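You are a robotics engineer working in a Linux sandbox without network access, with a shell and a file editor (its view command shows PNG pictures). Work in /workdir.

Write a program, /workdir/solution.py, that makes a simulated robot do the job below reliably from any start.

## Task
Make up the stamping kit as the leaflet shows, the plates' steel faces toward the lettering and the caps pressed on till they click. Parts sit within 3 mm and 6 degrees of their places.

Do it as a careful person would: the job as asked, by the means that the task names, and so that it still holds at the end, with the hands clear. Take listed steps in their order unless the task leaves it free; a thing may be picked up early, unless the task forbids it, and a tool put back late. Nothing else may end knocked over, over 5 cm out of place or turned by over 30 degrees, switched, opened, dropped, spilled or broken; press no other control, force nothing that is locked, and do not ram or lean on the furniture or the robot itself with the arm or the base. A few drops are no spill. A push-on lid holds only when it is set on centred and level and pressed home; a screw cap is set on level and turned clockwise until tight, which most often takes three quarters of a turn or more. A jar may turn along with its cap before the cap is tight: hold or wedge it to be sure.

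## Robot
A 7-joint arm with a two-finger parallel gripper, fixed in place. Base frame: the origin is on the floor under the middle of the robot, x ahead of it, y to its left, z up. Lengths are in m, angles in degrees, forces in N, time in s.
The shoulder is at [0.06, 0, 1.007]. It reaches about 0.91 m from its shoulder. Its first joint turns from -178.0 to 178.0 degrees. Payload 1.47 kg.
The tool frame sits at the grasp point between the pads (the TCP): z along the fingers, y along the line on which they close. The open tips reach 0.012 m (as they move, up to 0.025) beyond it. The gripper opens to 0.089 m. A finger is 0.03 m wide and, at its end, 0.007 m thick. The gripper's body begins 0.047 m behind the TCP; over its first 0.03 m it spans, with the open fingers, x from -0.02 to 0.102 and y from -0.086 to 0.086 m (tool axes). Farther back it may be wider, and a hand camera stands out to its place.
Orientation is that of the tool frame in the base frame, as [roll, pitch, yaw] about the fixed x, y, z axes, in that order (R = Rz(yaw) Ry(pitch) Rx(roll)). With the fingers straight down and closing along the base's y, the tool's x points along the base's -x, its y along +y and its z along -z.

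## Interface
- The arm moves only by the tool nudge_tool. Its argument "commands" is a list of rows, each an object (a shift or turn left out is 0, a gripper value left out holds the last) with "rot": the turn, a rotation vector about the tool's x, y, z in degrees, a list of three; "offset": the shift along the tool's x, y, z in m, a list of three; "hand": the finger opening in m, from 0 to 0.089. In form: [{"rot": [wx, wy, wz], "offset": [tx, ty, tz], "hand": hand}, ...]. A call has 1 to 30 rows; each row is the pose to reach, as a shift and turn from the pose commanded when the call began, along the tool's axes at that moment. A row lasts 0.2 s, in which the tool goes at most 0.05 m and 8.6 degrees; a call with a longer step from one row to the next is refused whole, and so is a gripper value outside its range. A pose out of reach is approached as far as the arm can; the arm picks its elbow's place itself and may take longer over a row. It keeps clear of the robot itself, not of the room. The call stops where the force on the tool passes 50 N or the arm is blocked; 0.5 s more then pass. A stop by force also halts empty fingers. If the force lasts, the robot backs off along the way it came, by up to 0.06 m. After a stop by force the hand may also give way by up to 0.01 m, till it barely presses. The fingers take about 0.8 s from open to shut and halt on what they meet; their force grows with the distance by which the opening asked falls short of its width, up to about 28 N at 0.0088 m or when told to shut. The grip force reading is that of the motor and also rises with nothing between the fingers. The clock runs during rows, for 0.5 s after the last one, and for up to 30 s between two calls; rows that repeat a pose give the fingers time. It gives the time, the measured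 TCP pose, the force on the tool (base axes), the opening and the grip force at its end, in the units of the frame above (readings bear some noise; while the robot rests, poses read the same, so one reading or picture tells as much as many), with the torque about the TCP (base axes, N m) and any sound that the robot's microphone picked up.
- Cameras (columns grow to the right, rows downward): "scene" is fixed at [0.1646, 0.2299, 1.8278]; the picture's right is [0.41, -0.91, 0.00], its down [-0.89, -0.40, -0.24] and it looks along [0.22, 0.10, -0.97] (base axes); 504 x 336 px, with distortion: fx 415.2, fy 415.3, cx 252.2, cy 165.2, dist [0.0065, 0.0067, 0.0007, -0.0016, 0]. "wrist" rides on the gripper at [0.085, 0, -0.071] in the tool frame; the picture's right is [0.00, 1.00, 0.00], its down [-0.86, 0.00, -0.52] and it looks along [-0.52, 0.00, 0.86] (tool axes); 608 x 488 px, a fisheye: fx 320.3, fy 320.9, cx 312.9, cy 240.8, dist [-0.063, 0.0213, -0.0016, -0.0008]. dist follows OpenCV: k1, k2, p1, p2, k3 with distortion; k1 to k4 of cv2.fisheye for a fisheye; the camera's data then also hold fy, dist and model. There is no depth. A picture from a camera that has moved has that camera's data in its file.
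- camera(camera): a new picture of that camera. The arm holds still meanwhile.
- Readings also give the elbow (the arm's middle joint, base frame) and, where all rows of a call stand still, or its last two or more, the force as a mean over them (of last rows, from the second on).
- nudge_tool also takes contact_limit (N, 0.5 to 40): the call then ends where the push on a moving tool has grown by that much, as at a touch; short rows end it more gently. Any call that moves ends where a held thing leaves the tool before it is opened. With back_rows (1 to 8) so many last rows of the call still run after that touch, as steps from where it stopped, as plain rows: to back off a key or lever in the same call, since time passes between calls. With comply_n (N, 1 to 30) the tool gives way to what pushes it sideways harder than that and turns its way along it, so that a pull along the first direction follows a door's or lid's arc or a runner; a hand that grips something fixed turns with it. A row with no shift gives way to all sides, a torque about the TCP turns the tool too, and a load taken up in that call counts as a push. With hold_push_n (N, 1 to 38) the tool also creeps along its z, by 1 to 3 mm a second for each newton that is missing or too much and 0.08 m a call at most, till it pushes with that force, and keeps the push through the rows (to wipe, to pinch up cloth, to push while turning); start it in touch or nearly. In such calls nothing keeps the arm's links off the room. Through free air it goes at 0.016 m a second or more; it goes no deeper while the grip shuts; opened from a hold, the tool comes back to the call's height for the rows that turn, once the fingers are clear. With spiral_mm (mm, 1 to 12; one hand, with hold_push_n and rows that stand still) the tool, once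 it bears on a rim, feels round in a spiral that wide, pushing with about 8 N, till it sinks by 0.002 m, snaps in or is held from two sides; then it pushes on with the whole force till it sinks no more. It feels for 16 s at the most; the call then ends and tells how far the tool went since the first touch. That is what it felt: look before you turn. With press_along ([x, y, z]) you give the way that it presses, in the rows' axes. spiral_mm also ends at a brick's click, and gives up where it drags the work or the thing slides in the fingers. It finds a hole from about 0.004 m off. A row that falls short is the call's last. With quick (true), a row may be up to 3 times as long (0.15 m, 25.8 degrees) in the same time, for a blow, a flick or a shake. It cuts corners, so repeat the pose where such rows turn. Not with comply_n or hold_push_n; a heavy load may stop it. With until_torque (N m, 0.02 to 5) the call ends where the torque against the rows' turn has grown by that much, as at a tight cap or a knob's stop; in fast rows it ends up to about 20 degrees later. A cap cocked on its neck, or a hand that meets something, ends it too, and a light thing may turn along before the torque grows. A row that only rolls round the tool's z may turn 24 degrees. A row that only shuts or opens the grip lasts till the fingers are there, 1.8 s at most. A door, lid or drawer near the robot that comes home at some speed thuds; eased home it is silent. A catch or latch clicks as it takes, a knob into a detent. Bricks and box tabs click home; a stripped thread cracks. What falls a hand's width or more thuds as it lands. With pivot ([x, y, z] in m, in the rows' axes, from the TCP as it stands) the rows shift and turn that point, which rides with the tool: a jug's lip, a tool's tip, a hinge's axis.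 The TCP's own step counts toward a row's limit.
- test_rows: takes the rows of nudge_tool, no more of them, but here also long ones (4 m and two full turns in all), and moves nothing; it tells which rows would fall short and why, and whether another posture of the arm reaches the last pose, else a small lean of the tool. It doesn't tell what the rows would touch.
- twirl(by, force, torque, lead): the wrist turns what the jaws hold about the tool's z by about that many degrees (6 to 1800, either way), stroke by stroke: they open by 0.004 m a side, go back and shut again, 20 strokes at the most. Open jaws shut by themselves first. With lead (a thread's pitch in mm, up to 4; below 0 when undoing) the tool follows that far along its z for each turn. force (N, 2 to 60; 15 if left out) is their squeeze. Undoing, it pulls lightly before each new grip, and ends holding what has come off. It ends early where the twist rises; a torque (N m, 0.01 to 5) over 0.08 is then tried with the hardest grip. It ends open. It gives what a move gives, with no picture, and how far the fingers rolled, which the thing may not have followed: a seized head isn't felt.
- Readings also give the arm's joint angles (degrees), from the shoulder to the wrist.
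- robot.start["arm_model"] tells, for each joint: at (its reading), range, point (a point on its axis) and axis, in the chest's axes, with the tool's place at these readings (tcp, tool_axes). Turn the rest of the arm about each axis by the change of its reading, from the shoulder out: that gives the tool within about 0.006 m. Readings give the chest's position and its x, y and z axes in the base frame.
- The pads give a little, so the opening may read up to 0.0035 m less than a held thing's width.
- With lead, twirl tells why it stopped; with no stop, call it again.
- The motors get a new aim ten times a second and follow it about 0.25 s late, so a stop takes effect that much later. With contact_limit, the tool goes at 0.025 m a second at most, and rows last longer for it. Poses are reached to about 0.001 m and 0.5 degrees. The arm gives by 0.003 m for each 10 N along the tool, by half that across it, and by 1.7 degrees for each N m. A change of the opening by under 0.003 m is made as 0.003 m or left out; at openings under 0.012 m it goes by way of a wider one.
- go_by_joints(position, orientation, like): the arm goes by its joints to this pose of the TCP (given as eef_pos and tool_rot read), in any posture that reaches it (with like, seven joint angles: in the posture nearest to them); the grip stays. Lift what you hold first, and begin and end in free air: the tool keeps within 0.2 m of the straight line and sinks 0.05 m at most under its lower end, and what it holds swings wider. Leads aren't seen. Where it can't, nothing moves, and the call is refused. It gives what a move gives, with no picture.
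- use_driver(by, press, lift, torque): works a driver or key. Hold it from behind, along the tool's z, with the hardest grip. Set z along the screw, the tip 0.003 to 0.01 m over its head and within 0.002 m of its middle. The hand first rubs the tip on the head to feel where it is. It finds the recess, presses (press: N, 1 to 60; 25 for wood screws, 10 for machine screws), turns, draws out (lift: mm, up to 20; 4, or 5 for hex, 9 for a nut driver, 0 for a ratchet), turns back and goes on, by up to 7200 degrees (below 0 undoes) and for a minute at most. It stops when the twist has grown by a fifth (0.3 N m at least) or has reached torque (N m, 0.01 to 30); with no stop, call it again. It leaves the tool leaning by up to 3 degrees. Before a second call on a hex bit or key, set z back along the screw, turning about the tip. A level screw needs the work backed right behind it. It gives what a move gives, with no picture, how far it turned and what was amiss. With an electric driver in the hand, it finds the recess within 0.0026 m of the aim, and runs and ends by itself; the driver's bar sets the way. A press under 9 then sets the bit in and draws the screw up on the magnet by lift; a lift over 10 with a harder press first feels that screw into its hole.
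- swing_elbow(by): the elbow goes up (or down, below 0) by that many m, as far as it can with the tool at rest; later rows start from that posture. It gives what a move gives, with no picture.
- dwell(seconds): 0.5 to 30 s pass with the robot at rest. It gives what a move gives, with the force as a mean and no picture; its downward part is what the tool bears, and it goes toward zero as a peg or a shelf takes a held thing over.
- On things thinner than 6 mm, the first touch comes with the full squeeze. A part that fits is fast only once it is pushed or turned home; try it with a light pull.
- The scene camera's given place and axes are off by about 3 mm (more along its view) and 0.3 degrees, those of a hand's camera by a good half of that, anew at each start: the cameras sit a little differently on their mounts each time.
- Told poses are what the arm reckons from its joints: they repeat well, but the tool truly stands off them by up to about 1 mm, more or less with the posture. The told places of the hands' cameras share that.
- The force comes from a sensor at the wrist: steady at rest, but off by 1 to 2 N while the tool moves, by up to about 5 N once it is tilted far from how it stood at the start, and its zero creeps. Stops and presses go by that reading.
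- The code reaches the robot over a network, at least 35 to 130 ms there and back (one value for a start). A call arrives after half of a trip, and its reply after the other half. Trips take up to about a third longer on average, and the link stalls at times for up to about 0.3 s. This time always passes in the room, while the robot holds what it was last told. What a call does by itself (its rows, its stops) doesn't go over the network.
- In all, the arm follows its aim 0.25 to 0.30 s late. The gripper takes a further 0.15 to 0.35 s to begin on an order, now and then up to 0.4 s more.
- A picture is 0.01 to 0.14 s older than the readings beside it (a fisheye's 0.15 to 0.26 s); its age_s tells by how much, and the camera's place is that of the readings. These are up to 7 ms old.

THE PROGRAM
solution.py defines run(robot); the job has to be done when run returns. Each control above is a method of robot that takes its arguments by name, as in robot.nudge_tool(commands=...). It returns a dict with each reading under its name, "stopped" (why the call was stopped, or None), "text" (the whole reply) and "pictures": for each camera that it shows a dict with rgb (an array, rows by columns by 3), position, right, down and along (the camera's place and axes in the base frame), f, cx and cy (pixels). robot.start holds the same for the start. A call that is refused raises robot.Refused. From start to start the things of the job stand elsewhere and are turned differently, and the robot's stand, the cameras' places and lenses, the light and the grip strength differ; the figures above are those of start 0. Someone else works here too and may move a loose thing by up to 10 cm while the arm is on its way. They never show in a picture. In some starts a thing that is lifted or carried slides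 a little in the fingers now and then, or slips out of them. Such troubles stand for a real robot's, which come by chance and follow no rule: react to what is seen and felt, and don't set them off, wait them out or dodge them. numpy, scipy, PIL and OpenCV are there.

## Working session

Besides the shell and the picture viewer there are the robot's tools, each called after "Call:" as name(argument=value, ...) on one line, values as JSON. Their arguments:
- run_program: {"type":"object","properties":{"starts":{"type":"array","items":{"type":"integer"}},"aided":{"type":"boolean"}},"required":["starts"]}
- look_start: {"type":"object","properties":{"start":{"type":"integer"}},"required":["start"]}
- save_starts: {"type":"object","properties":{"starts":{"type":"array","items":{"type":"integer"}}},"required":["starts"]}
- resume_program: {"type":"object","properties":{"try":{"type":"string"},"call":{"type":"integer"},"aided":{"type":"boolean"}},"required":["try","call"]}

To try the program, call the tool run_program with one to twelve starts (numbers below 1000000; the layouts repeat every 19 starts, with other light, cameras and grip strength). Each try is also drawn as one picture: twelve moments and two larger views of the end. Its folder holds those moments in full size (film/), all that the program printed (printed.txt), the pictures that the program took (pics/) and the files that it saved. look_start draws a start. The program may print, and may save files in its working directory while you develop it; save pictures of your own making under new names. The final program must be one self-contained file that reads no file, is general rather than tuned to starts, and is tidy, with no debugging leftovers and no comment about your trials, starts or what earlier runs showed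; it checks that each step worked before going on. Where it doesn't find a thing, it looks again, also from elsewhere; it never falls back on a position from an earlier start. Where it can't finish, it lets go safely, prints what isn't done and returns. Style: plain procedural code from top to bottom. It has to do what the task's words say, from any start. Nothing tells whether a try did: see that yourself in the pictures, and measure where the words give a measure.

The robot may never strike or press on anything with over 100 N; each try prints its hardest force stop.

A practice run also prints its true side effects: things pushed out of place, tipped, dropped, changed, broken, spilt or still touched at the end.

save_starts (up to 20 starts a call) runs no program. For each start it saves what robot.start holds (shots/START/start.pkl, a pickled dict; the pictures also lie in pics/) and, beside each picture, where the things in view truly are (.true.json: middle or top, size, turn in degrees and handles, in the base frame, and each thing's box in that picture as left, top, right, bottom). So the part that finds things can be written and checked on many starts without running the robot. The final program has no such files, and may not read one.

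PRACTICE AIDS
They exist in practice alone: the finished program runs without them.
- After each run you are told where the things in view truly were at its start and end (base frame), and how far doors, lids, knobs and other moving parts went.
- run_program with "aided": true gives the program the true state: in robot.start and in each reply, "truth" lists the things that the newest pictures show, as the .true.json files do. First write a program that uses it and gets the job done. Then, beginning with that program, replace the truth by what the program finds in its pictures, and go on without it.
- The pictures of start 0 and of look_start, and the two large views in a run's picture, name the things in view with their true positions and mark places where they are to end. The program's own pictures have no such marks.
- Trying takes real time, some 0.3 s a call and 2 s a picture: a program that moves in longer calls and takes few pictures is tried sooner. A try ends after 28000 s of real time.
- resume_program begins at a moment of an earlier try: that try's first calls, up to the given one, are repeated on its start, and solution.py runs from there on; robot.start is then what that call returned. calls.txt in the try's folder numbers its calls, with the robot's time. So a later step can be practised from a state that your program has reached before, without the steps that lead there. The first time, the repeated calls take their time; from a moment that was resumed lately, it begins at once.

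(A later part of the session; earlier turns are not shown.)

Call:
run_program(starts=[76,77,82,83,84,85,87,88,90,91,93,94], aided=true)

```text
start 76: the simulator could not run this start; take another

start 77: the program ran to its end; ended at 1826 s after 919 calls; force stops 0; side effects: none; picture: runs/015_start77/film.png
truly, at the start (base frame, m): stamping caddy middle [0.413, -0.195, 0.755], turned 115.0 degrees; teal stamper barrel middle [0.542, -0.48, 0.768], turned -90.0 degrees; silicone head middle [0.418, -0.42, 0.761], turned -90.0 degrees; purple stamper barrel middle [0.569, -0.615, 0.757], turned 0.0 degrees; silicone head middle [0.333, -0.482, 0.753], turned 169.0 degrees; pink stamper barrel middle [0.542, -0.42, 0.768], turned -90.0 degrees; silicone head middle [0.39, -0.554, 0.761], turned -57.0 degrees; white mini polish middle [0.374, 0.039, 0.777], turned -40.0 degrees; gold mini polish middle [0.301, 0.181, 0.753], turned -86.0 degrees; red mini polish middle [0.449, 0.042, 0.777], turned 33.0 degrees; green mini polish middle [0.395, 0.114, 0.777], turned -86.0 degrees; blue backed plate middle [0.513, 0.099, 0.785], turned -86.0 degrees; yellow backed plate middle [0.581, 0.103, 0.785], turned -86.0 degrees; red backed plate middle [0.547, 0.101, 0.785], turned -86.0 degrees; plain scraper middle [0.479, 0.097, 0.773], turned -86.0 degrees; stamper cap middle [0.481, -0.401, 0.762], turned -86.0 degrees
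truly, at the end (base frame, m): stamping caddy middle [0.413, -0.195, 0.755], turned 115.0 degrees; purple stamper barrel middle [0.344, -0.146, 0.774], turned 57.0 degrees; pink stamper barrel middle [0.323, -0.101, 0.774], turned -118.0 degrees; white mini polish middle [0.449, -0.174, 0.783], turned -70.0 degrees; gold mini polish middle [0.432, -0.137, 0.783], turned -164.0 degrees; red mini polish middle [0.414, -0.1, 0.783], turned -54.0 degrees; green mini polish middle [0.397, -0.062, 0.783], turned -173.0 degrees; blue backed plate middle [0.391, -0.287, 0.791], turned 115.0 degrees; yellow backed plate middle [0.42, -0.275, 0.791], turned 115.0 degrees; red backed plate middle [0.449, -0.261, 0.791], turned 115.0 degrees; plain scraper middle [0.494, -0.257, 0.779], turned 115.0 degrees; stamper cap middle [0.365, -0.192, 0.8], turned -104.0 degrees; stamper cap middle [0.344, -0.146, 0.8], turned -78.0 degrees; stamper cap middle [0.323, -0.101, 0.8], turned -98.0 degrees; parts board middle [0.481, 0.097, 0.751], turned -86.0 degrees; stamping kit leaflet middle [0.747, -0.198, 0.873], turned -97.0 degrees
The kit is made up.
S17 |0 nopick S17 p |1 stage stage nopick S17 stage p |5 stage stage |6 p |7 p |8 p |10 stage swing p |13 p |16 STOP(5: the hel) nopick S17 pp p REDO |14
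VERDICT ok worst 1.7
cpu 168 real 2385 sim 1826 calls 919 pics 169

start 82: the program ran to its end; ended at 1266 s after 682 calls; force stops 0; side effects: none; picture: runs/015_start82/film.png
truly, at the start (base frame, m): stamping caddy middle [0.407, -0.14, 0.755], turned 117.0 degrees; teal stamper barrel middle [0.512, -0.424, 0.768], turned -94.0 degrees; silicone head middle [0.301, -0.386, 0.754], turned -81.0 degrees; purple stamper barrel middle [0.51, -0.479, 0.768], turned 97.0 degrees; silicone head middle [0.368, -0.43, 0.761], turned -90.0 degrees; pink stamper barrel middle [0.492, -0.37, 0.768], turned -90.0 degrees; silicone head middle [0.375, -0.496, 0.761], turned -128.0 degrees; white mini polish middle [0.322, 0.087, 0.777], turned -111.0 degrees; gold mini polish middle [0.249, 0.221, 0.754], turned -88.0 degrees; red mini polish middle [0.39, 0.081, 0.777], turned 11.0 degrees; green mini polish middle [0.345, 0.163, 0.777], turned -90.0 degrees; blue backed plate middle [0.462, 0.14, 0.785], turned -90.0 degrees; yellow backed plate middle [0.53, 0.14, 0.785], turned -90.0 degrees; red backed plate middle [0.496, 0.14, 0.785], turned -90.0 degrees; plain scraper middle [0.428, 0.14, 0.773], turned -90.0 degrees; stamper cap middle [0.432, -0.359, 0.762], turned 77.0 degrees
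truly, at the end (base frame, m): stamping caddy middle [0.407, -0.14, 0.755], turned 117.0 degrees; purple stamper barrel middle [0.336, -0.094, 0.774], turned 82.0 degrees; pink stamper barrel middle [0.312, -0.049, 0.774], turned -116.0 degrees; white mini polish middle [0.442, -0.118, 0.783], turned -147.0 degrees; gold mini polish middle [0.424, -0.082, 0.783], turned 168.0 degrees; red mini polish middle [0.405, -0.045, 0.783], turned -65.0 degrees; green mini polish middle [0.387, -0.008, 0.783], turned 174.0 degrees; blue backed plate middle [0.388, -0.234, 0.791], turned 118.0 degrees; yellow backed plate middle [0.417, -0.219, 0.791], turned 118.0 degrees; red backed plate middle [0.445, -0.204, 0.791], turned 118.0 degrees; plain scraper middle [0.489, -0.198, 0.779], turned 117.0 degrees; stamper cap middle [0.312, -0.049, 0.8], turned 61.0 degrees; stamper cap middle [0.336, -0.094, 0.8], turned -96.0 degrees; stamper cap middle [0.359, -0.138, 0.8], turned -76.0 degrees; stamping kit leaflet middle [0.709, -0.082, 0.873], turned -92.0 degrees; parts board middle [0.43, 0.14, 0.751], turned -90.0 degrees
The kit is made up.
S17 |0 p |5 stage |10 stage |16 pp REDO |14
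VERDICT ok worst 1.5
cpu 111 real 1835 sim 1266 calls 682 pics 113

start 83: the program ran to its end; ended at 1239 s after 552 calls; force stops 0; side effects: none; picture: runs/015_start83/film.png
truly, at the start (base frame, m): stamping caddy middle [0.494, -0.14, 0.755], turned -91.0 degrees; teal stamper barrel middle [0.56, -0.359, 0.768], turned 47.0 degrees; silicone head middle [0.361, -0.488, 0.753], turned 93.0 degrees; purple stamper barrel middle [0.506, -0.499, 0.768], turned -176.0 degrees; silicone head middle [0.424, -0.434, 0.761], turned -87.0 degrees; pink stamper barrel middle [0.425, -0.351, 0.768], turned -115.0 degrees; silicone head middle [0.427, -0.494, 0.761], turned -87.0 degrees; white mini polish middle [0.436, 0.087, 0.777], turned -12.0 degrees; gold mini polish middle [0.398, 0.287, 0.754], turned 177.0 degrees; red mini polish middle [0.378, -0.006, 0.753], turned -2.0 degrees; green mini polish middle [0.398, 0.166, 0.777], turned -93.0 degrees; blue backed plate middle [0.514, 0.138, 0.785], turned -93.0 degrees; yellow backed plate middle [0.582, 0.135, 0.785], turned -93.0 degrees; red backed plate middle [0.548, 0.136, 0.785], turned -93.0 degrees; plain scraper middle [0.48, 0.139, 0.773], turned -93.0 degrees; stamper cap middle [0.485, -0.345, 0.762], turned 67.0 degrees
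truly, at the end (base frame, m): stamping caddy middle [0.494, -0.14, 0.755], turned -91.0 degrees; teal stamper barrel middle [0.537, -0.164, 0.774], turned 93.0 degrees; silicone head middle [0.361, -0.488, 0.753], turned 93.0 degrees; purple stamper barrel middle [0.536, -0.215, 0.774], turned 139.0 degrees; silicone head middle [0.536, -0.214, 0.797], turned -133.0 degrees; pink stamper barrel middle [0.535, -0.264, 0.774], turned 161.0 degrees; silicone head middle [0.537, -0.164, 0.797], turned -111.0 degrees; white mini polish middle [0.436, 0.087, 0.777], turned -12.0 degrees; gold mini polish middle [0.398, 0.287, 0.754], turned 177.0 degrees; red mini polish middle [0.378, -0.006, 0.753], turned -2.0 degrees; green mini polish middle [0.398, 0.166, 0.777], turned -93.0 degrees; blue backed plate middle [0.514, 0.138, 0.785], turned -93.0 degrees; yellow backed plate middle [0.582, 0.135, 0.785], turned -93.0 degrees; red backed plate middle [0.548, 0.136, 0.785], turned -93.0 degrees; plain scraper middle [0.48, 0.139, 0.773], turned -93.0 degrees; stamper cap middle [0.485, -0.345, 0.762], turned 67.0 degrees
solution.py:328: RuntimeWarning: invalid value encountered in power
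  fitting += (ground[:, 10:-2] - ground[:, 2:-10]) * (0.1 + 0.4 * own[:, :-12] ** 0.25)
Not done: rose head, white cap, white cap, white cap, white polish, gold polish, red polish, green polish, blue plate, gold plate, red plate, orange scraper
S16 |0 p |5 S17 noexam S17 stage nopick S16 noexam S17 noexam S17 NOPLAN NOPLAN NOPLAN NOPLAN NOPLAN NOPLAN NOPLAN NOPLAN FAILED
VERDICT ['9:[-230.3  -20.    -6. ]/0/0', '10:[-470.7  -61.4  -29. ]/90/0', '11:[-218.4  -76.3  -30. ]/90/0', '12:[-431.7  -59.3   -6. ]/0/0'] worst 475.5
cpu 215 real 1660 sim 1239 calls 552 pics 148

start 84: the simulator could not run this start; take another

start 85: the program did not end by itself; ended at 65 s after 41 calls; force stops 0; side effects: none; picture: runs/015_start85/film.png
truly, at the start (base frame, m): stamping caddy middle [0.45, 0.264, 0.755], turned 34.0 degrees; teal stamper barrel middle [0.687, 0.15, 0.768], turned -45.0 degrees; silicone head middle [0.495, 0.052, 0.753], turned 35.0 degrees; purple stamper barrel middle [0.73, 0.107, 0.768], turned -45.0 degrees; silicone head middle [0.565, 0.053, 0.761], turned 132.0 degrees; pink stamper barrel middle [0.645, 0.192, 0.768], turned -45.0 degrees; silicone head middle [0.626, 0.028, 0.761], turned -126.0 degrees; white mini polish middle [0.225, 0.466, 0.777], turned 137.0 degrees; gold mini polish middle [0.135, 0.533, 0.777], turned -106.0 degrees; red mini polish middle [0.32, 0.418, 0.769], turned -62.0 degrees; green mini polish middle [0.163, 0.478, 0.777], turned -39.0 degrees; blue backed plate middle [0.255, 0.554, 0.785], turned -39.0 degrees; yellow backed plate middle [0.298, 0.606, 0.785], turned -39.0 degrees; red backed plate middle [0.277, 0.58, 0.785], turned -39.0 degrees; plain scraper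 middle [0.234, 0.527, 0.773], turned -39.0 degrees; stamper cap middle [0.573, 0.156, 0.762], turned 44.0 degrees
truly, at the end (base frame, m): stamping caddy middle [0.45, 0.264, 0.755], turned 34.0 degrees; teal stamper barrel middle [0.687, 0.15, 0.768], turned -45.0 degrees; silicone head middle [0.495, 0.052, 0.753], turned 35.0 degrees; purple stamper barrel middle [0.73, 0.107, 0.768], turned -45.0 degrees; silicone head middle [0.565, 0.053, 0.761], turned 132.0 degrees; pink stamper barrel middle [0.645, 0.192, 0.768], turned -45.0 degrees; silicone head middle [0.626, 0.028, 0.761], turned -126.0 degrees; white mini polish middle [0.225, 0.466, 0.777], turned 137.0 degrees; gold mini polish middle [0.135, 0.533, 0.777], turned -106.0 degrees; red mini polish middle [0.32, 0.418, 0.769], turned -62.0 degrees; green mini polish middle [0.163, 0.478, 0.777], turned -39.0 degrees; blue backed plate middle [0.255, 0.554, 0.785], turned -39.0 degrees; yellow backed plate middle [0.298, 0.606, 0.785], turned -39.0 degrees; red backed plate middle [0.277, 0.58, 0.785], turned -39.0 degrees; plain scraper middle [0.234, 0.527, 0.773], turned -39.0 degrees; stamper cap middle [0.573, 0.156, 0.762], turned 44.0 degrees
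solution.py:328: RuntimeWarning: invalid value encountered in power
  fitting += (ground[:, 10:-2] - ground[:, 2:-10]) * (0.1 + 0.4 * own[:, :-12] ** 0.25)

start 87: the simulator could not run this start; take another

start 88: the simulator could not run this start; take another

start 90: the simulator could not run this start; take another

start 91: the program ran to its end; ended at 1421 s after 778 calls; force stops 0; side effects: none; picture: runs/015_start91/film.png
truly, at the start (base frame, m): stamping caddy middle [0.455, 0.332, 0.755], turned 32.0 degrees; teal stamper barrel middle [0.534, 0.125, 0.764], turned -140.0 degrees; silicone head middle [0.593, 0.14, 0.761], turned -45.0 degrees; purple stamper barrel middle [0.741, 0.185, 0.768], turned -124.0 degrees; silicone head middle [0.628, 0.088, 0.761], turned -54.0 degrees; pink stamper barrel middle [0.68, 0.228, 0.768], turned -45.0 degrees; silicone head middle [0.665, 0.029, 0.761], turned -169.0 degrees; white mini polish middle [0.302, 0.374, 0.753], turned -127.0 degrees; gold mini polish middle [0.192, 0.566, 0.777], turned -113.0 degrees; red mini polish middle [0.328, 0.481, 0.777], turned 28.0 degrees; green mini polish middle [0.194, 0.499, 0.777], turned -44.0 degrees; blue backed plate middle [0.291, 0.568, 0.785], turned -44.0 degrees; yellow backed plate middle [0.338, 0.617, 0.785], turned -44.0 degrees; red backed plate middle [0.315, 0.592, 0.785], turned -44.0 degrees; plain scraper middle [0.268, 0.543, 0.773], turned -44.0 degrees; stamper cap middle [0.636, 0.184, 0.762], turned -45.0 degrees
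truly, at the end (base frame, m): stamping caddy middle [0.455, 0.332, 0.755], turned 32.0 degrees; teal stamper barrel middle [0.452, 0.38, 0.774], turned -108.0 degrees; purple stamper barrel middle [0.494, 0.406, 0.774], turned -106.0 degrees; pink stamper barrel middle [0.536, 0.433, 0.774], turned -55.0 degrees; white mini polish middle [0.481, 0.299, 0.783], turned 49.0 degrees; gold mini polish middle [0.516, 0.321, 0.783], turned -143.0 degrees; red mini polish middle [0.55, 0.343, 0.783], turned -12.0 degrees; green mini polish middle [0.584, 0.364, 0.783], turned -79.0 degrees; blue backed plate middle [0.36, 0.342, 0.791], turned 32.0 degrees; yellow backed plate middle [0.377, 0.316, 0.791], turned 32.0 degrees; red backed plate middle [0.394, 0.288, 0.791], turned 32.0 degrees; plain scraper middle [0.404, 0.245, 0.779], turned 32.0 degrees; stamper cap middle [0.536, 0.433, 0.8], turned -21.0 degrees; stamper cap middle [0.494, 0.406, 0.8], turned 14.0 degrees; stamper cap middle [0.452, 0.38, 0.8], turned 15.0 degrees
The kit is made up.
S17 |0 stage |1 SLID[-1. -1. -4.] |9 stage |10 p |14 STOP(5: the hel) nopick S17 SLID[-0. -1.  4.] p |15 noconfirm noconfirm |16
VERDICT ok worst 2.2
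cpu 130 real 1985 sim 1421 calls 778 pics 135

start 93: the program ran to its end; ended at 1338 s after 730 calls; force stops 0; side effects: none; picture: runs/015_start93/film.png
truly, at the start (base frame, m): stamping caddy middle [0.539, 0.399, 0.755], turned -48.0 degrees; teal stamper barrel middle [0.758, 0.221, 0.768], turned -45.0 degrees; silicone head middle [0.605, 0.197, 0.761], turned 26.0 degrees; purple stamper barrel middle [0.8, 0.178, 0.768], turned -45.0 degrees; silicone head middle [0.67, 0.107, 0.761], turned 31.0 degrees; pink stamper barrel middle [0.716, 0.263, 0.768], turned -45.0 degrees; silicone head middle [0.713, 0.091, 0.761], turned -45.0 degrees; white mini polish middle [0.366, 0.514, 0.777], turned -32.0 degrees; gold mini polish middle [0.169, 0.639, 0.753], turned -134.0 degrees; red mini polish middle [0.381, 0.42, 0.753], turned 40.0 degrees; green mini polish middle [0.235, 0.536, 0.777], turned -45.0 degrees; blue backed plate middle [0.334, 0.602, 0.785], turned -45.0 degrees; yellow backed plate middle [0.382, 0.651, 0.785], turned -45.0 degrees; red backed plate middle [0.358, 0.626, 0.785], turned -45.0 degrees; plain scraper middle [0.31, 0.578, 0.773], turned -45.0 degrees; stamper cap middle [0.672, 0.219, 0.762], turned -45.0 degrees
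truly, at the end (base frame, m): stamping caddy middle [0.539, 0.399, 0.755], turned -48.0 degrees; teal stamper barrel middle [0.587, 0.409, 0.774], turned 44.0 degrees; purple stamper barrel middle [0.621, 0.373, 0.774], turned -105.0 degrees; pink stamper barrel middle [0.654, 0.335, 0.774], turned -117.0 degrees; white mini polish middle [0.512, 0.368, 0.783], turned -89.0 degrees; gold mini polish middle [0.538, 0.337, 0.783], turned 90.0 degrees; red mini polish middle [0.566, 0.307, 0.783], turned 135.0 degrees; green mini polish middle [0.593, 0.277, 0.783], turned -164.0 degrees; blue backed plate middle [0.534, 0.495, 0.791], turned -48.0 degrees; yellow backed plate middle [0.509, 0.474, 0.791], turned -48.0 degrees; red backed plate middle [0.486, 0.451, 0.791], turned -48.0 degrees; plain scraper middle [0.445, 0.435, 0.779], turned -48.0 degrees; stamper cap middle [0.587, 0.409, 0.8], turned -66.0 degrees; stamper cap middle [0.621, 0.373, 0.8], turned -66.0 degrees; stamper cap middle [0.654, 0.335, 0.8], turned -108.0 degrees
The kit is made up.
S17 |0 p |10 stage |11 stage stage |14 pp |15 noconfirm |16 p REDO |15
VERDICT ok worst 1.5
cpu 121 real 1882 sim 1338 calls 730 pics 121

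start 94: the simulator could not run this start; take another
```

```bash
cd /workdir && wc -l src/*.py && cat src/a_head.py src/b_see.py
```

```text
  206 src/a_head.py
  199 src/b_see.py
  238 src/c_find.py
  248 src/d_plan.py
  165 src/e_move.py
  329 src/f_job.py
 1385 total
"""Makes up the stamping kit: finds the parts with the hand camera and sets them into the caddy."""
import cv2
import numpy as np
from scipy import ndimage
from scipy.spatial.transform import Rotation

UP = np.array([0.0, 0.0, 1.0])
TIP = 0.0245            # reach of the nearly shut finger tips beyond the TCP
WIDE = 0.089            # full opening
CAMERA = np.array([0.085, 0.0, -0.070])     # hand camera in the tool frame
CAMERA_AXIS = np.array([-0.517, 0.0, 0.856])

# Sizes of the kit's things. Round parts: sections of (colour, [(height, radius), ...]); None is the part's own colour.
TABLE_HEIGHTS = (0.75, 0.71, 0.79, 0.67, 0.83)      # where the search for the table top begins
CADDY = np.array([0.304, 0.160, 0.030])
DEPTH = 0.016           # of the caddy's holes and slots
LEAFLET = np.array([0.420, 0.003, 0.297])
LEAFLET_LEAN = 30.0
MAT = 0.008
MATS = np.array([[0.250, 0.190, MAT], [0.200, 0.190, MAT]])
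FLAT = {"plate": np.array([0.125, 0.003, 0.074]), "scraper": np.array([0.080, 0.002, 0.050])}
ROUND = {
    "barrel": [(None, [(0, 0.0156), (0.0012, 0.0168), (0.0327, 0.0169)]), ("steel", [(0.0327, 0.0171), (0.040, 0.0156)])],
    "head": [(None, [(0, 0.0106), (0.0012, 0.0115), (0.0105, 0.0115)]),
             (None, [(0.0105, 0.0135), (0.0195, 0.0136), (0.0235, 0.0117), (0.026, 0.006)])],
    "cap": [(None, [(0, 0.0173), (0.0012, 0.0181), (0.028, 0.0181)])],
    "polish": [(None, [(0, 0.0105), (0.002, 0.0133), (0.0264, 0.0133), (0.031, 0.010), (0.0317, 0.007)]),
               ("black", [(0.0317, 0.0076), (0.058, 0.0076)])],
}

# The leaflet's steps in order: kind, colour and place in the caddy's frame (x to the holes' end, lettering on -y).
KIT = [("barrel", "teal", 0.0241, 0.042), ("barrel", "purple", 0.0743, 0.042), ("barrel", "pink", 0.1243, 0.042),
       ("head", "rose", 0.0241, 0.042), ("head", "rose", 0.0743, 0.042), ("head", "rose", 0.1243, 0.042),
       ("cap", "white", 0.0241, 0.042), ("cap", "white", 0.0743, 0.042), ("cap", "white", 0.1243, 0.042),
       ("polish", "white", 0.0043, -0.042), ("polish", "gold", 0.0454, -0.042),
       ("polish", "red", 0.0864, -0.042), ("polish", "green", 0.1274, -0.042),
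       ("plate", "blue", -0.075, 0.060), ("plate", "gold", -0.075, 0.028), ("plate", "red", -0.075, -0.0043),
       ("scraper", "orange", -0.090, -0.0466)]
OPENING = {"barrel": 0.0183, "polish": 0.0148, "plate": (0.0641, 0.0026), "scraper": (0.0416, 0.002)}

# For each kind: how high it sits over the holes' floor, how far it sinks in, and for seating it the height of the
# finger tips over its foot and its width there.
SEATING = {"barrel": (0, DEPTH, 0.020, 0.034), "head": (0.030, 0.010, 0.0115, 0.027), "cap": (0.032, 0.023, 0.008, 0.036),
           "polish": (0, DEPTH, 0.036, 0.015), "plate": (0, DEPTH, 0.058, 0.003), "scraper": (0, DEPTH, 0.034, 0.002)}
# Heights and widths at which a round part can be held at any angle.
WAISTS = {"barrel": [(0.019, 0.034)], "head": [(0.0143, 0.027)], "cap": [(0.015, 0.036)],
          "polish": [(0.018, 0.027), (0.046, 0.015)]}
# The hand behind the fingers as boxes (centre, size) in the tool frame: palm, body, plug, camera, strut and wrist.
HAND = [((0, 0, -0.065), (0.048, 0.104, 0.036)), ((0, 0, -0.130), (0.080, 0.104, 0.100)),
        ((-0.046, 0, -0.101), (0.032, 0.050, 0.046)), ((0.091, 0, -0.083), (0.042, 0.034, 0.040)),
        ((0.060, 0, -0.112), (0.060, 0.030, 0.040)), ((0, 0, -0.260), (0.130, 0.130, 0.160))]
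JOINTS = np.array([[-170, -110, -170, 12, -110, 12, -152], [170, 110, 170, 170, 110, 165, 152]])    # working range

# Colours as log(red/green), log(blue/green), log(brightness); then the spreads: along a direction (degrees) of the
# first two, across it, and of the brightness.
COLOURS = {
    "table": (0.22, -0.39, 4.85, -62, 0.060, 0.020, 0.30),
    "mat": (0.08, 0.12, 4.95, 70, 0.035, 0.020, 0.30),
    "caddy": (0.25, -0.22, 4.55, -48, 0.090, 0.022, 0.28),
    "black": (0.12, -0.04, 3.50, -65, 0.130, 0.070, 0.28),
    "grey": (0.04, -0.06, 4.40, -55, 0.055, 0.025, 0.30),
    "white": (0.05, -0.08, 5.25, -55, 0.055, 0.022, 0.28),
    "rose": (0.22, -0.08, 5.20, -30, 0.055, 0.035, 0.25),
    "pink": (0.60, 0.15, 4.70, -70, 0.100, 0.085, 0.28),
    "teal": (-0.72, 0.03, 4.40, 3, 0.280, 0.050, 0.30),
    "purple": (0.47, 0.67, 4.35, 55, 0.200, 0.060, 0.30),
    "red": (1.20, 0.18, 4.25, 17, 0.270, 0.130, 0.30),
    "green": (-0.47, -0.47, 4.15, 42, 0.250, 0.080, 0.30),
    "gold": (0.36, -1.50, 4.60, -88, 0.400, 0.070, 0.35),
    "blue": (-0.33, 0.67, 4.40, -55, 0.200, 0.090, 0.30),
    "orange": (0.82, -0.80, 4.70, -65, 0.180, 0.060, 0.30),
}

CELL = 0.004            # of the grid on which the table is mapped
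GRID = np.dstack(np.meshgrid(np.arange(-0.3, 1.2, CELL), np.arange(-1.0, 1.2, CELL), indexing="ij"))

arm = {}        # the robot, its model and its last readings
world = {}      # what has been seen: caddy, leaflet, mats, parts, walls


# ---------------------------------------------------------------- geometry

def unit(v):
    return v / np.maximum(np.linalg.norm(v, axis=-1, keepdims=True), 1e-12)


def turn(axes, angles):
    return Rotation.from_euler(axes, angles, degrees=True).as_matrix()


def bearing(v):
    return np.degrees(np.arctan2(v[..., 1], v[..., 0]))


def angle(a, b):
    return np.degrees(np.arccos(np.clip(np.sum(a * b, -1), -1, 1)))


def tool_frame(heading, lean=0.0):
    """Fingers down with the camera on the side of heading; lean swings the tips toward that side."""
    return turn("yz", np.stack(np.broadcast_arrays(-lean, heading), -1)) @ np.diag([1.0, -1.0, -1.0])


def turn_between(a, b):
    """The turn from frame a to frame b as a rotation vector on a's axes, in degrees."""
    return Rotation.from_matrix(np.swapaxes(a, -1, -2) @ b).as_rotvec(degrees=True)


def combinations(*choices):
    return np.array(np.meshgrid(*choices, indexing="ij"), float).reshape(len(choices), -1)


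def block(p, R, size, **more):
    return {"p": np.array(p, float), "R": R, "size": np.array(size, float), **more}


def box(p, R, size, colour):
    return block(p, R, size, sections=[(corners(size), colour)])


def corners(size):
    return (np.indices((2, 2, 2)).reshape(3, -1).T - 0.5) * size


def placed(thing, points):
    return thing["p"] + points @ thing["R"].T


def foot(part):
    """The height of a part's lowest point."""
    return min(placed(part, points)[:, 2].min() for points, _ in part["sections"])


def tilt(part):
    return angle(part["R"][:, 2], UP)


def ring(radius, height, count=32):
    a = np.arange(count) * 2 * np.pi / count
    return np.c_[radius * np.cos(a), radius * np.sin(a), np.full(count, height)]


def new_part(kind, colour, p, R):
    """A part with its outline as convex sections, each a point cloud with a colour."""
    if kind in FLAT:
        return dict(box(p, R, FLAT[kind], colour), kind=kind, colour=colour)
    height, radius = np.max([point for _, profile in ROUND[kind] for point in profile], 0)
    sections = [(np.vstack([ring(r, h - height / 2) for h, r in profile]), own or colour) for own, profile in ROUND[kind]]
    return block(p, R, [2 * radius, 2 * radius, height], kind=kind, colour=colour, sections=sections)


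def name_of(part):
    return part["kind"], part["colour"]


def known_parts():
    return world["parts"] + list(world["set"].values())


def new_caddy(p, R):
    sections = [(corners(CADDY), "caddy")]
    for kind, _, x, y in KIT:
        if kind in OPENING:
            rim = corners([*OPENING[kind], 0])[::2] * 2 if kind in FLAT else ring(OPENING[kind], 0)
            sections.append((rim + [x, y, CADDY[2] / 2], "dark"))
    return block(p, R, CADDY, sections=sections)


def tip_reach(gap):
    return -0.030 + np.sqrt(0.055 ** 2 - (gap / 2 - 0.009) ** 2)


def finger_blocks(gap):
    """Pads, their backings and the links of both fingers, in the tool frame."""
    g, tip = gap / 2, tip_reach(gap)
    blocks = []
    for side in (1, -1):
        blocks.append(block([0, side * (g + 0.0037), tip - 0.020], np.eye(3), [0.032, 0.0074, 0.040]))
        blocks.append(block([0, side * (g + 0.011), tip - 0.033], np.eye(3), [0.016, 0.007, 0.034]))
        knuckle, root = np.array([0, side * (g + 0.016), tip - 0.044]), np.array([0, side * 0.040, -0.062])
        blocks.append(block(knuckle, np.eye(3), [0.030, 0.022, 0.020]))
        blocks.append(block((knuckle + root) / 2 + [0, side * 0.010, -0.006], np.eye(3), [0.030, 0.040, 0.030]))
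    return blocks


def spacing(thing, places):
    """Signed distance of places (x, y) from the footprint of a thing."""
    R, size = thing["R"], thing["size"]
    way = unit(R[:2, 2] if thing.get("kind") in ROUND and abs(R[2, 2]) < 0.999 else R[:2, 0])
    axes = np.array([way, [-way[1], way[0]]]).T
    beyond = abs((places - thing["p"][:2]) @ axes) - abs(axes.T @ R[:2]) @ size / 2
    return np.linalg.norm(np.maximum(beyond, 0), axis=-1) + np.minimum(beyond.max(-1), 0)


def hidden(points, eye, things):
    """Which points have one of the things' boxes between them and the eye."""
    covered, things = np.zeros(len(points), bool), list(things)
    if len(things) and len(points):
        frames, half = np.array([t["R"] for t in things]), np.array([t["size"] for t in things])[:, None] / 2
        start = (eye - np.array([t["p"] for t in things]))[:, None] @ frames
        way = (points - eye) @ frames + 1e-12
        near, far = (-half - start) / way, (half - start) / way
        enter, leave = np.minimum(near, far).max(2), np.maximum(near, far).min(2)
        covered = ((enter < leave) & (enter < 0.985) & (leave > 0)).any(0)
    return covered


# ---------------------------------------------------------------- pictures

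def project(view, points):
    d = (points - view["eye"]) @ view["axes"].T
    r = np.hypot(d[..., 0], d[..., 1]) + 1e-12
    t = np.minimum(np.arctan2(r, d[..., 2]), 1.4)
    return d[..., :2] * (t * np.polyval(view["lens"], t * t) / r)[..., None] * view["f"] + view["centre"]


def sample(image, pixels):
    flat = pixels.reshape(len(pixels), -1, 2).astype(np.float32)
    return cv2.remap(image, flat, None, cv2.INTER_LINEAR).reshape(pixels.shape[:-1] + image.shape[2:])


def features(rgb):
    x = rgb + 10.0
    return np.stack([np.log(x[..., 0] / x[..., 1]), np.log(x[..., 2] / x[..., 1]), np.log(x.mean(-1))], -1)


def balance(rgb, gain, tint):
    """Channel gains that give the table and the mats their usual brightness and, with tint, their usual colour."""
    pixels = rgb[::4, ::4].reshape(-1, 3)
    usual = np.array([COLOURS["table"][:3], COLOURS["mat"][:3]])
    for width in (0.08, 0.06, 0.04, 0.03, 0.03, 0.02, 0.02) if tint else (0.03, 0.03):
        miss = features(pixels * gain)[:, None] - usual
        weight = np.exp(-0.5 * ((miss / [width, width, 0.5]) ** 2).sum(2)) * [1, 4]
        u, v, light = (miss * weight[..., None]).sum((0, 1)) / (weight.sum() + 100)
        gain = gain * np.exp(-light - tint * np.array([u, 0, v]))
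    return gain


def remount(view):
    """Sets the view's camera as it truly sits on the hand."""
    view["eye"] = view["told"][0] + view["R"] @ world["mount"][:3]
    view["axes"] = view["told"][1:] @ Rotation.from_rotvec(view["R"] @ world["mount"][3:]).as_matrix().T


def new_view(picture, p, R, gap):
    """A picture of the hand camera with its balanced colours, their classes and the pixels that the hand leaves free."""
    view = {"told": np.array([picture[name] for name in ("position", "right", "down", "along")], float), "p": p, "R": R,
            "f": np.array([picture["f"], picture["fy"]]), "centre": np.array([picture["cx"], picture["cy"]]),
            "lens": np.r_[np.array(picture["dist"])[3::-1], 1.0]}
    remount(view)
    raw = cv2.GaussianBlur(picture["rgb"].astype(np.float32), (0, 0), 0.7)
    rows, columns = np.indices(raw.shape[:2]) - view["centre"][::-1, None, None]
    free = ((np.hypot(rows, columns) < 1.02 * view["f"][0]) & (rows < 0.57 * view["f"][1])).astype(np.uint8)
    for piece in finger_blocks(gap):
        outline = project(view, p + placed(piece, corners(piece["size"])) @ R.T)
        cv2.fillConvexPoly(free, cv2.convexHull(outline.round().astype(np.int32)), 0)
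    view["free"] = cv2.erode(free, np.ones((5, 5)), borderValue=0).astype(np.float32)
    gain = balance(raw * view["free"][..., None], world.get("gain", np.ones(3)), "gain" not in world)
    world.setdefault("gain", gain)
    rgb = raw * gain.astype(np.float32)
    grey = rgb.mean(2, keepdims=True)
    view["image"] = np.dstack([grey, 2 * (rgb[..., ::2] - rgb[..., 1:2])])
    x, likely = features(rgb), {}
    for name, (u, v, light, way, along, across, spread) in COLOURS.items():
        miss = (x - np.float32([u, v, light])) @ np.float32(turn("z", way) / [along, across, spread])
        likely[name] = (1 + (miss ** 2).sum(2) / 6) ** -4.5 / (along * across * spread) ** 0.5
    total = sum(likely.values()) + 1e-3
    glare = np.clip((raw.max(2) - 240) / 10, 0, 1)
    view["is"] = {name: value / total * (1 - glare) for name, value in likely.items()}
    view["is"]["white"] += glare * np.clip((raw.min(2) - 215) / 20, 0, 1)
    for name in ("rose", "gold"):
        view["is"][name] += 0.45 * glare
    view["is"]["rose"] += 0.3 * view["is"]["caddy"]
    view["is"]["ground"] = view["is"]["table"] + view["is"]["mat"]
    view["is"]["steel"] = view["is"]["white"] + view["is"]["grey"] + view["is"]["black"]
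    return view


def hulls(view, thing):
    """Each section's silhouette as a loop of points in space, the nearest section first."""
    found = []
    for points, colour in thing["sections"]:
        points = placed(thing, points)
        ahead = unit(unit(points - view["eye"]).mean(0))
        right = unit(np.cross([0.36, 0.48, 0.8], ahead))
        d = (points - view["eye"]) @ np.array([right, np.cross(ahead, right), ahead]).T
        order = cv2.convexHull(np.float32(1000 * d[:, :2] / np.maximum(d[:, 2:], 1e-3)), returnPoints=False)[:, 0]
        found.append((np.linalg.norm(points.mean(0) - view["eye"]), points[order], colour))
    return [entry[1:] for entry in sorted(found, key=lambda entry: entry[0])]


def outline(view, thing):
    """Points along the visible edges of a thing, with their directions and the colour on their inner side."""
    if "edges" in thing:
        return [(placed(thing, thing["edges"][0]), thing["edges"][1] @ thing["R"].T, "dark")]
    loops, edges = hulls(view, thing), []
    for k, (loop, colour) in enumerate(loops):
        way = np.roll(loop, -1, 0) - loop
        counts = np.ceil(np.linalg.norm(way, axis=1) / (0.004 if colour != "caddy" else 0.008)).astype(int)
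        side = np.repeat(np.arange(len(loop)), counts)
        share = (np.arange(len(side)) - (np.cumsum(counts) - counts)[side] + 0.5) / counts[side]
        points, keep = loop[side] + share[:, None] * way[side], np.ones(len(side), bool)
        for j, (other, other_colour) in enumerate(loops):
            if "kind" in thing and (j < k or (j > k and other_colour == colour)):
                walls = unit(np.cross(other - view["eye"], np.roll(other, -1, 0) - other))
                keep &= ((points - view["eye"]) @ walls.T).min(1) < -0.0001
        edges.append((points[keep], unit(way[side][keep]), colour))
    return edges


def find_edges(view, points, ways, colour, reach):
    """Searches across each edge point; gives pixels per metre along the search, the edge's offset and its weight."""
    pixels = project(view, points + 1e-4 * np.vstack([np.zeros(3), np.eye(3)])[:, None])
    slope = (pixels[1:] - pixels[0]).transpose(1, 2, 0) / 1e-4
    along = unit((slope @ ways[..., None])[..., 0])
    outward = along[:, ::-1] * [1, -1]
    steps = np.arange(-reach - 3, reach + 3.1, 0.5)
    line = pixels[0][:, None] + steps[:, None] * outward[:, None]
    image = (sample(view["image"], line + 0.7 * along[:, None]) + sample(view["image"], line - 0.7 * along[:, None])) / 2
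    jump = image[:, 8:-4] - image[:, 4:-8]
    level = (image[:, 8:-4, 0] + image[:, 4:-8, 0]) / 2 + 30
    if colour == "dark":
        strength, fitting = np.maximum(jump[..., 0], 0), np.ones_like(level)
    else:
        own, ground = (ndimage.uniform_filter1d(sample(view["is"][name], line), 5, axis=1) for name in (colour, "ground"))
        strength = np.linalg.norm(jump, axis=2)
        fitting = own[:, 2:-10] - own[:, 10:-2]
        fitting += (ground[:, 10:-2] - ground[:, 2:-10]) * (0.1 + 0.4 * own[:, :-12] ** 0.25)
        fitting = np.clip(fitting + 0.1, 0.02, 1)
    steps, rows = steps[6:-6], np.arange(len(points))
    merit = np.sqrt(strength / level) * fitting * (1 - 0.3 * (steps / reach) ** 2)
    best = np.clip(merit.argmax(1), 2, len(steps) - 3)
    best += strength[rows[:, None], best[:, None] + [-1, 0, 1]].argmax(1) - 1
    a, b, c = strength[rows[:, None], best[:, None] + [-1, 0, 1]].T
    offset = steps[best] + 0.5 * np.clip(0.5 * (a - c) / np.minimum(a - 2 * b + c, -1e-6), -1, 1)
    weight = np.clip(b / level[rows, best] / 0.12 - 0.2, 0, 1) * np.minimum(2 * fitting[rows, best], 1)
    return (outward[:, None] @ slope)[:, 0], offset, weight, sample(view["free"], pixels[0]) > 0.99


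def measure(view, thing, reach, others=()):
    """A row for each visible edge point of a thing: the point, the pixels per metre across it, its offset and weight."""
    rows = [np.zeros((0, 8))]
    for points, ways, colour in outline(view, thing):
        if len(points):
            slope, offset, weight, free = find_edges(view, points, ways, colour, reach)
            rows.append(np.c_[points, slope, offset, weight][(free | ("edges" in thing)) & ~hidden(points, view["eye"], others)])
    return np.vstack(rows)


def solve(slopes, offsets, weights, spreads, x, reach):
    """The step from x that best explains the offsets, with little regard for those that don't agree with the rest."""
    stiffness, step = 1 / (spreads + 1e-7) ** 2, np.zeros(len(x))
    for scale in (0.6, 0.4, 0.25, 0.2):
        weight = weights / (1 + ((offsets - slopes @ step) / (scale * reach + 0.2)) ** 2)
        step = np.linalg.solve(slopes.T * weight @ slopes + np.diag(stiffness), slopes.T * weight @ offsets - stiffness * x)
    return step


def fit(thing, views, slack, reaches, others=()):
    """Moves a copy of the thing onto its edges in the views. slack: likely shifts (m) and turns (deg) on its own axes.

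    The copy's "match" is the share of its visible outline that lies on an edge, "seen" the count of visible points."""
    moved, x = dict(thing), np.zeros(6)
    for reach in reaches:
        rows = np.vstack([measure(view, moved, reach, others) for view in views])
        if len(rows) < 8:
            return dict(moved, match=0.0, seen=0)
        slopes = np.c_[rows[:, 3:6] @ thing["R"], np.cross(rows[:, :3] - moved["p"], rows[:, 3:6]) @ thing["R"]]
        step = solve(slopes, rows[:, 6], rows[:, 7], slack * np.repeat([1, np.pi / 180], 3), x, reach)
        x += step
        moved.update(p=thing["p"] + thing["R"] @ x[:3], R=thing["R"] @ Rotation.from_rotvec(x[3:]).as_matrix(),
                     match=np.mean(rows[:, 7] * np.exp(-((rows[:, 6] - slopes @ step) / (0.5 * reach)) ** 2)), seen=len(rows))
    return moved


def finger_edges():
    """Points along the outline of the open fingers, and their directions, in the tool frame."""
    g = WIDE / 2 - 0.0001
    lines = [((0.0101, g, 0.00844), (-0.0119, g, 0.00844)), ((-0.0145, g, 0.0045), (-0.0145, g, -0.0245)),
             ((0.0136, g + 0.0057, 0.00996), (0.0136, g + 0.0033, 0.00996)),
             ((0.0151, g + 0.0075, -0.0045), (0.0151, g + 0.0075, 0.0055)),
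             ((0.0071, g + 0.0145, -0.0225), (0.0071, g + 0.0145, -0.0085))]
    points = np.vstack([np.linspace(a, b, 10) for a, b in lines])
    ways = -np.repeat([unit(np.subtract(b, a)) for a, b in lines], 10, 0)
    return np.vstack([points, points * [1, -1, 1]]), np.vstack([ways, ways * [-1, 1, -1]])


def calibrate(views, reaches, caddy=None):
    """Finds how the camera sits on the hand from the open fingers and, if given, the caddy, whose pose it refines."""
    spreads = np.r_[np.full(3, 0.0017), np.full(3, 0.003), np.ones(4)]
    for reach in reaches:
        rows = []
        for view in views:
            fingers = {"p": view["p"], "R": view["R"], "edges": finger_edges()}
            for thing, weight in [(fingers, 15 / len(views))] + [(caddy, 1)] * bool(caddy):
                points, slope, offsets, weights = np.split(measure(view, thing, reach), [3, 6, 7], 1)
                own = np.c_[slope, np.cross(points - thing["p"], slope)[:, 2]] * (thing is caddy)
                rows.append(np.c_[-slope @ view["R"], np.cross(slope, points - view["eye"]) @ view["R"], own, offsets, weights * weight])
        rows = np.vstack(rows)
        step = solve(rows[:, :10], rows[:, 10], rows[:, 11], spreads, np.r_[world["mount"], np.zeros(4)], reach)
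        world["mount"] = world["mount"] + step[:6]
        for view in views:
            remount(view)
        if caddy:
            caddy.update(p=caddy["p"] + step[6:9], R=turn("z", np.degrees(step[9])) @ caddy["R"])
```

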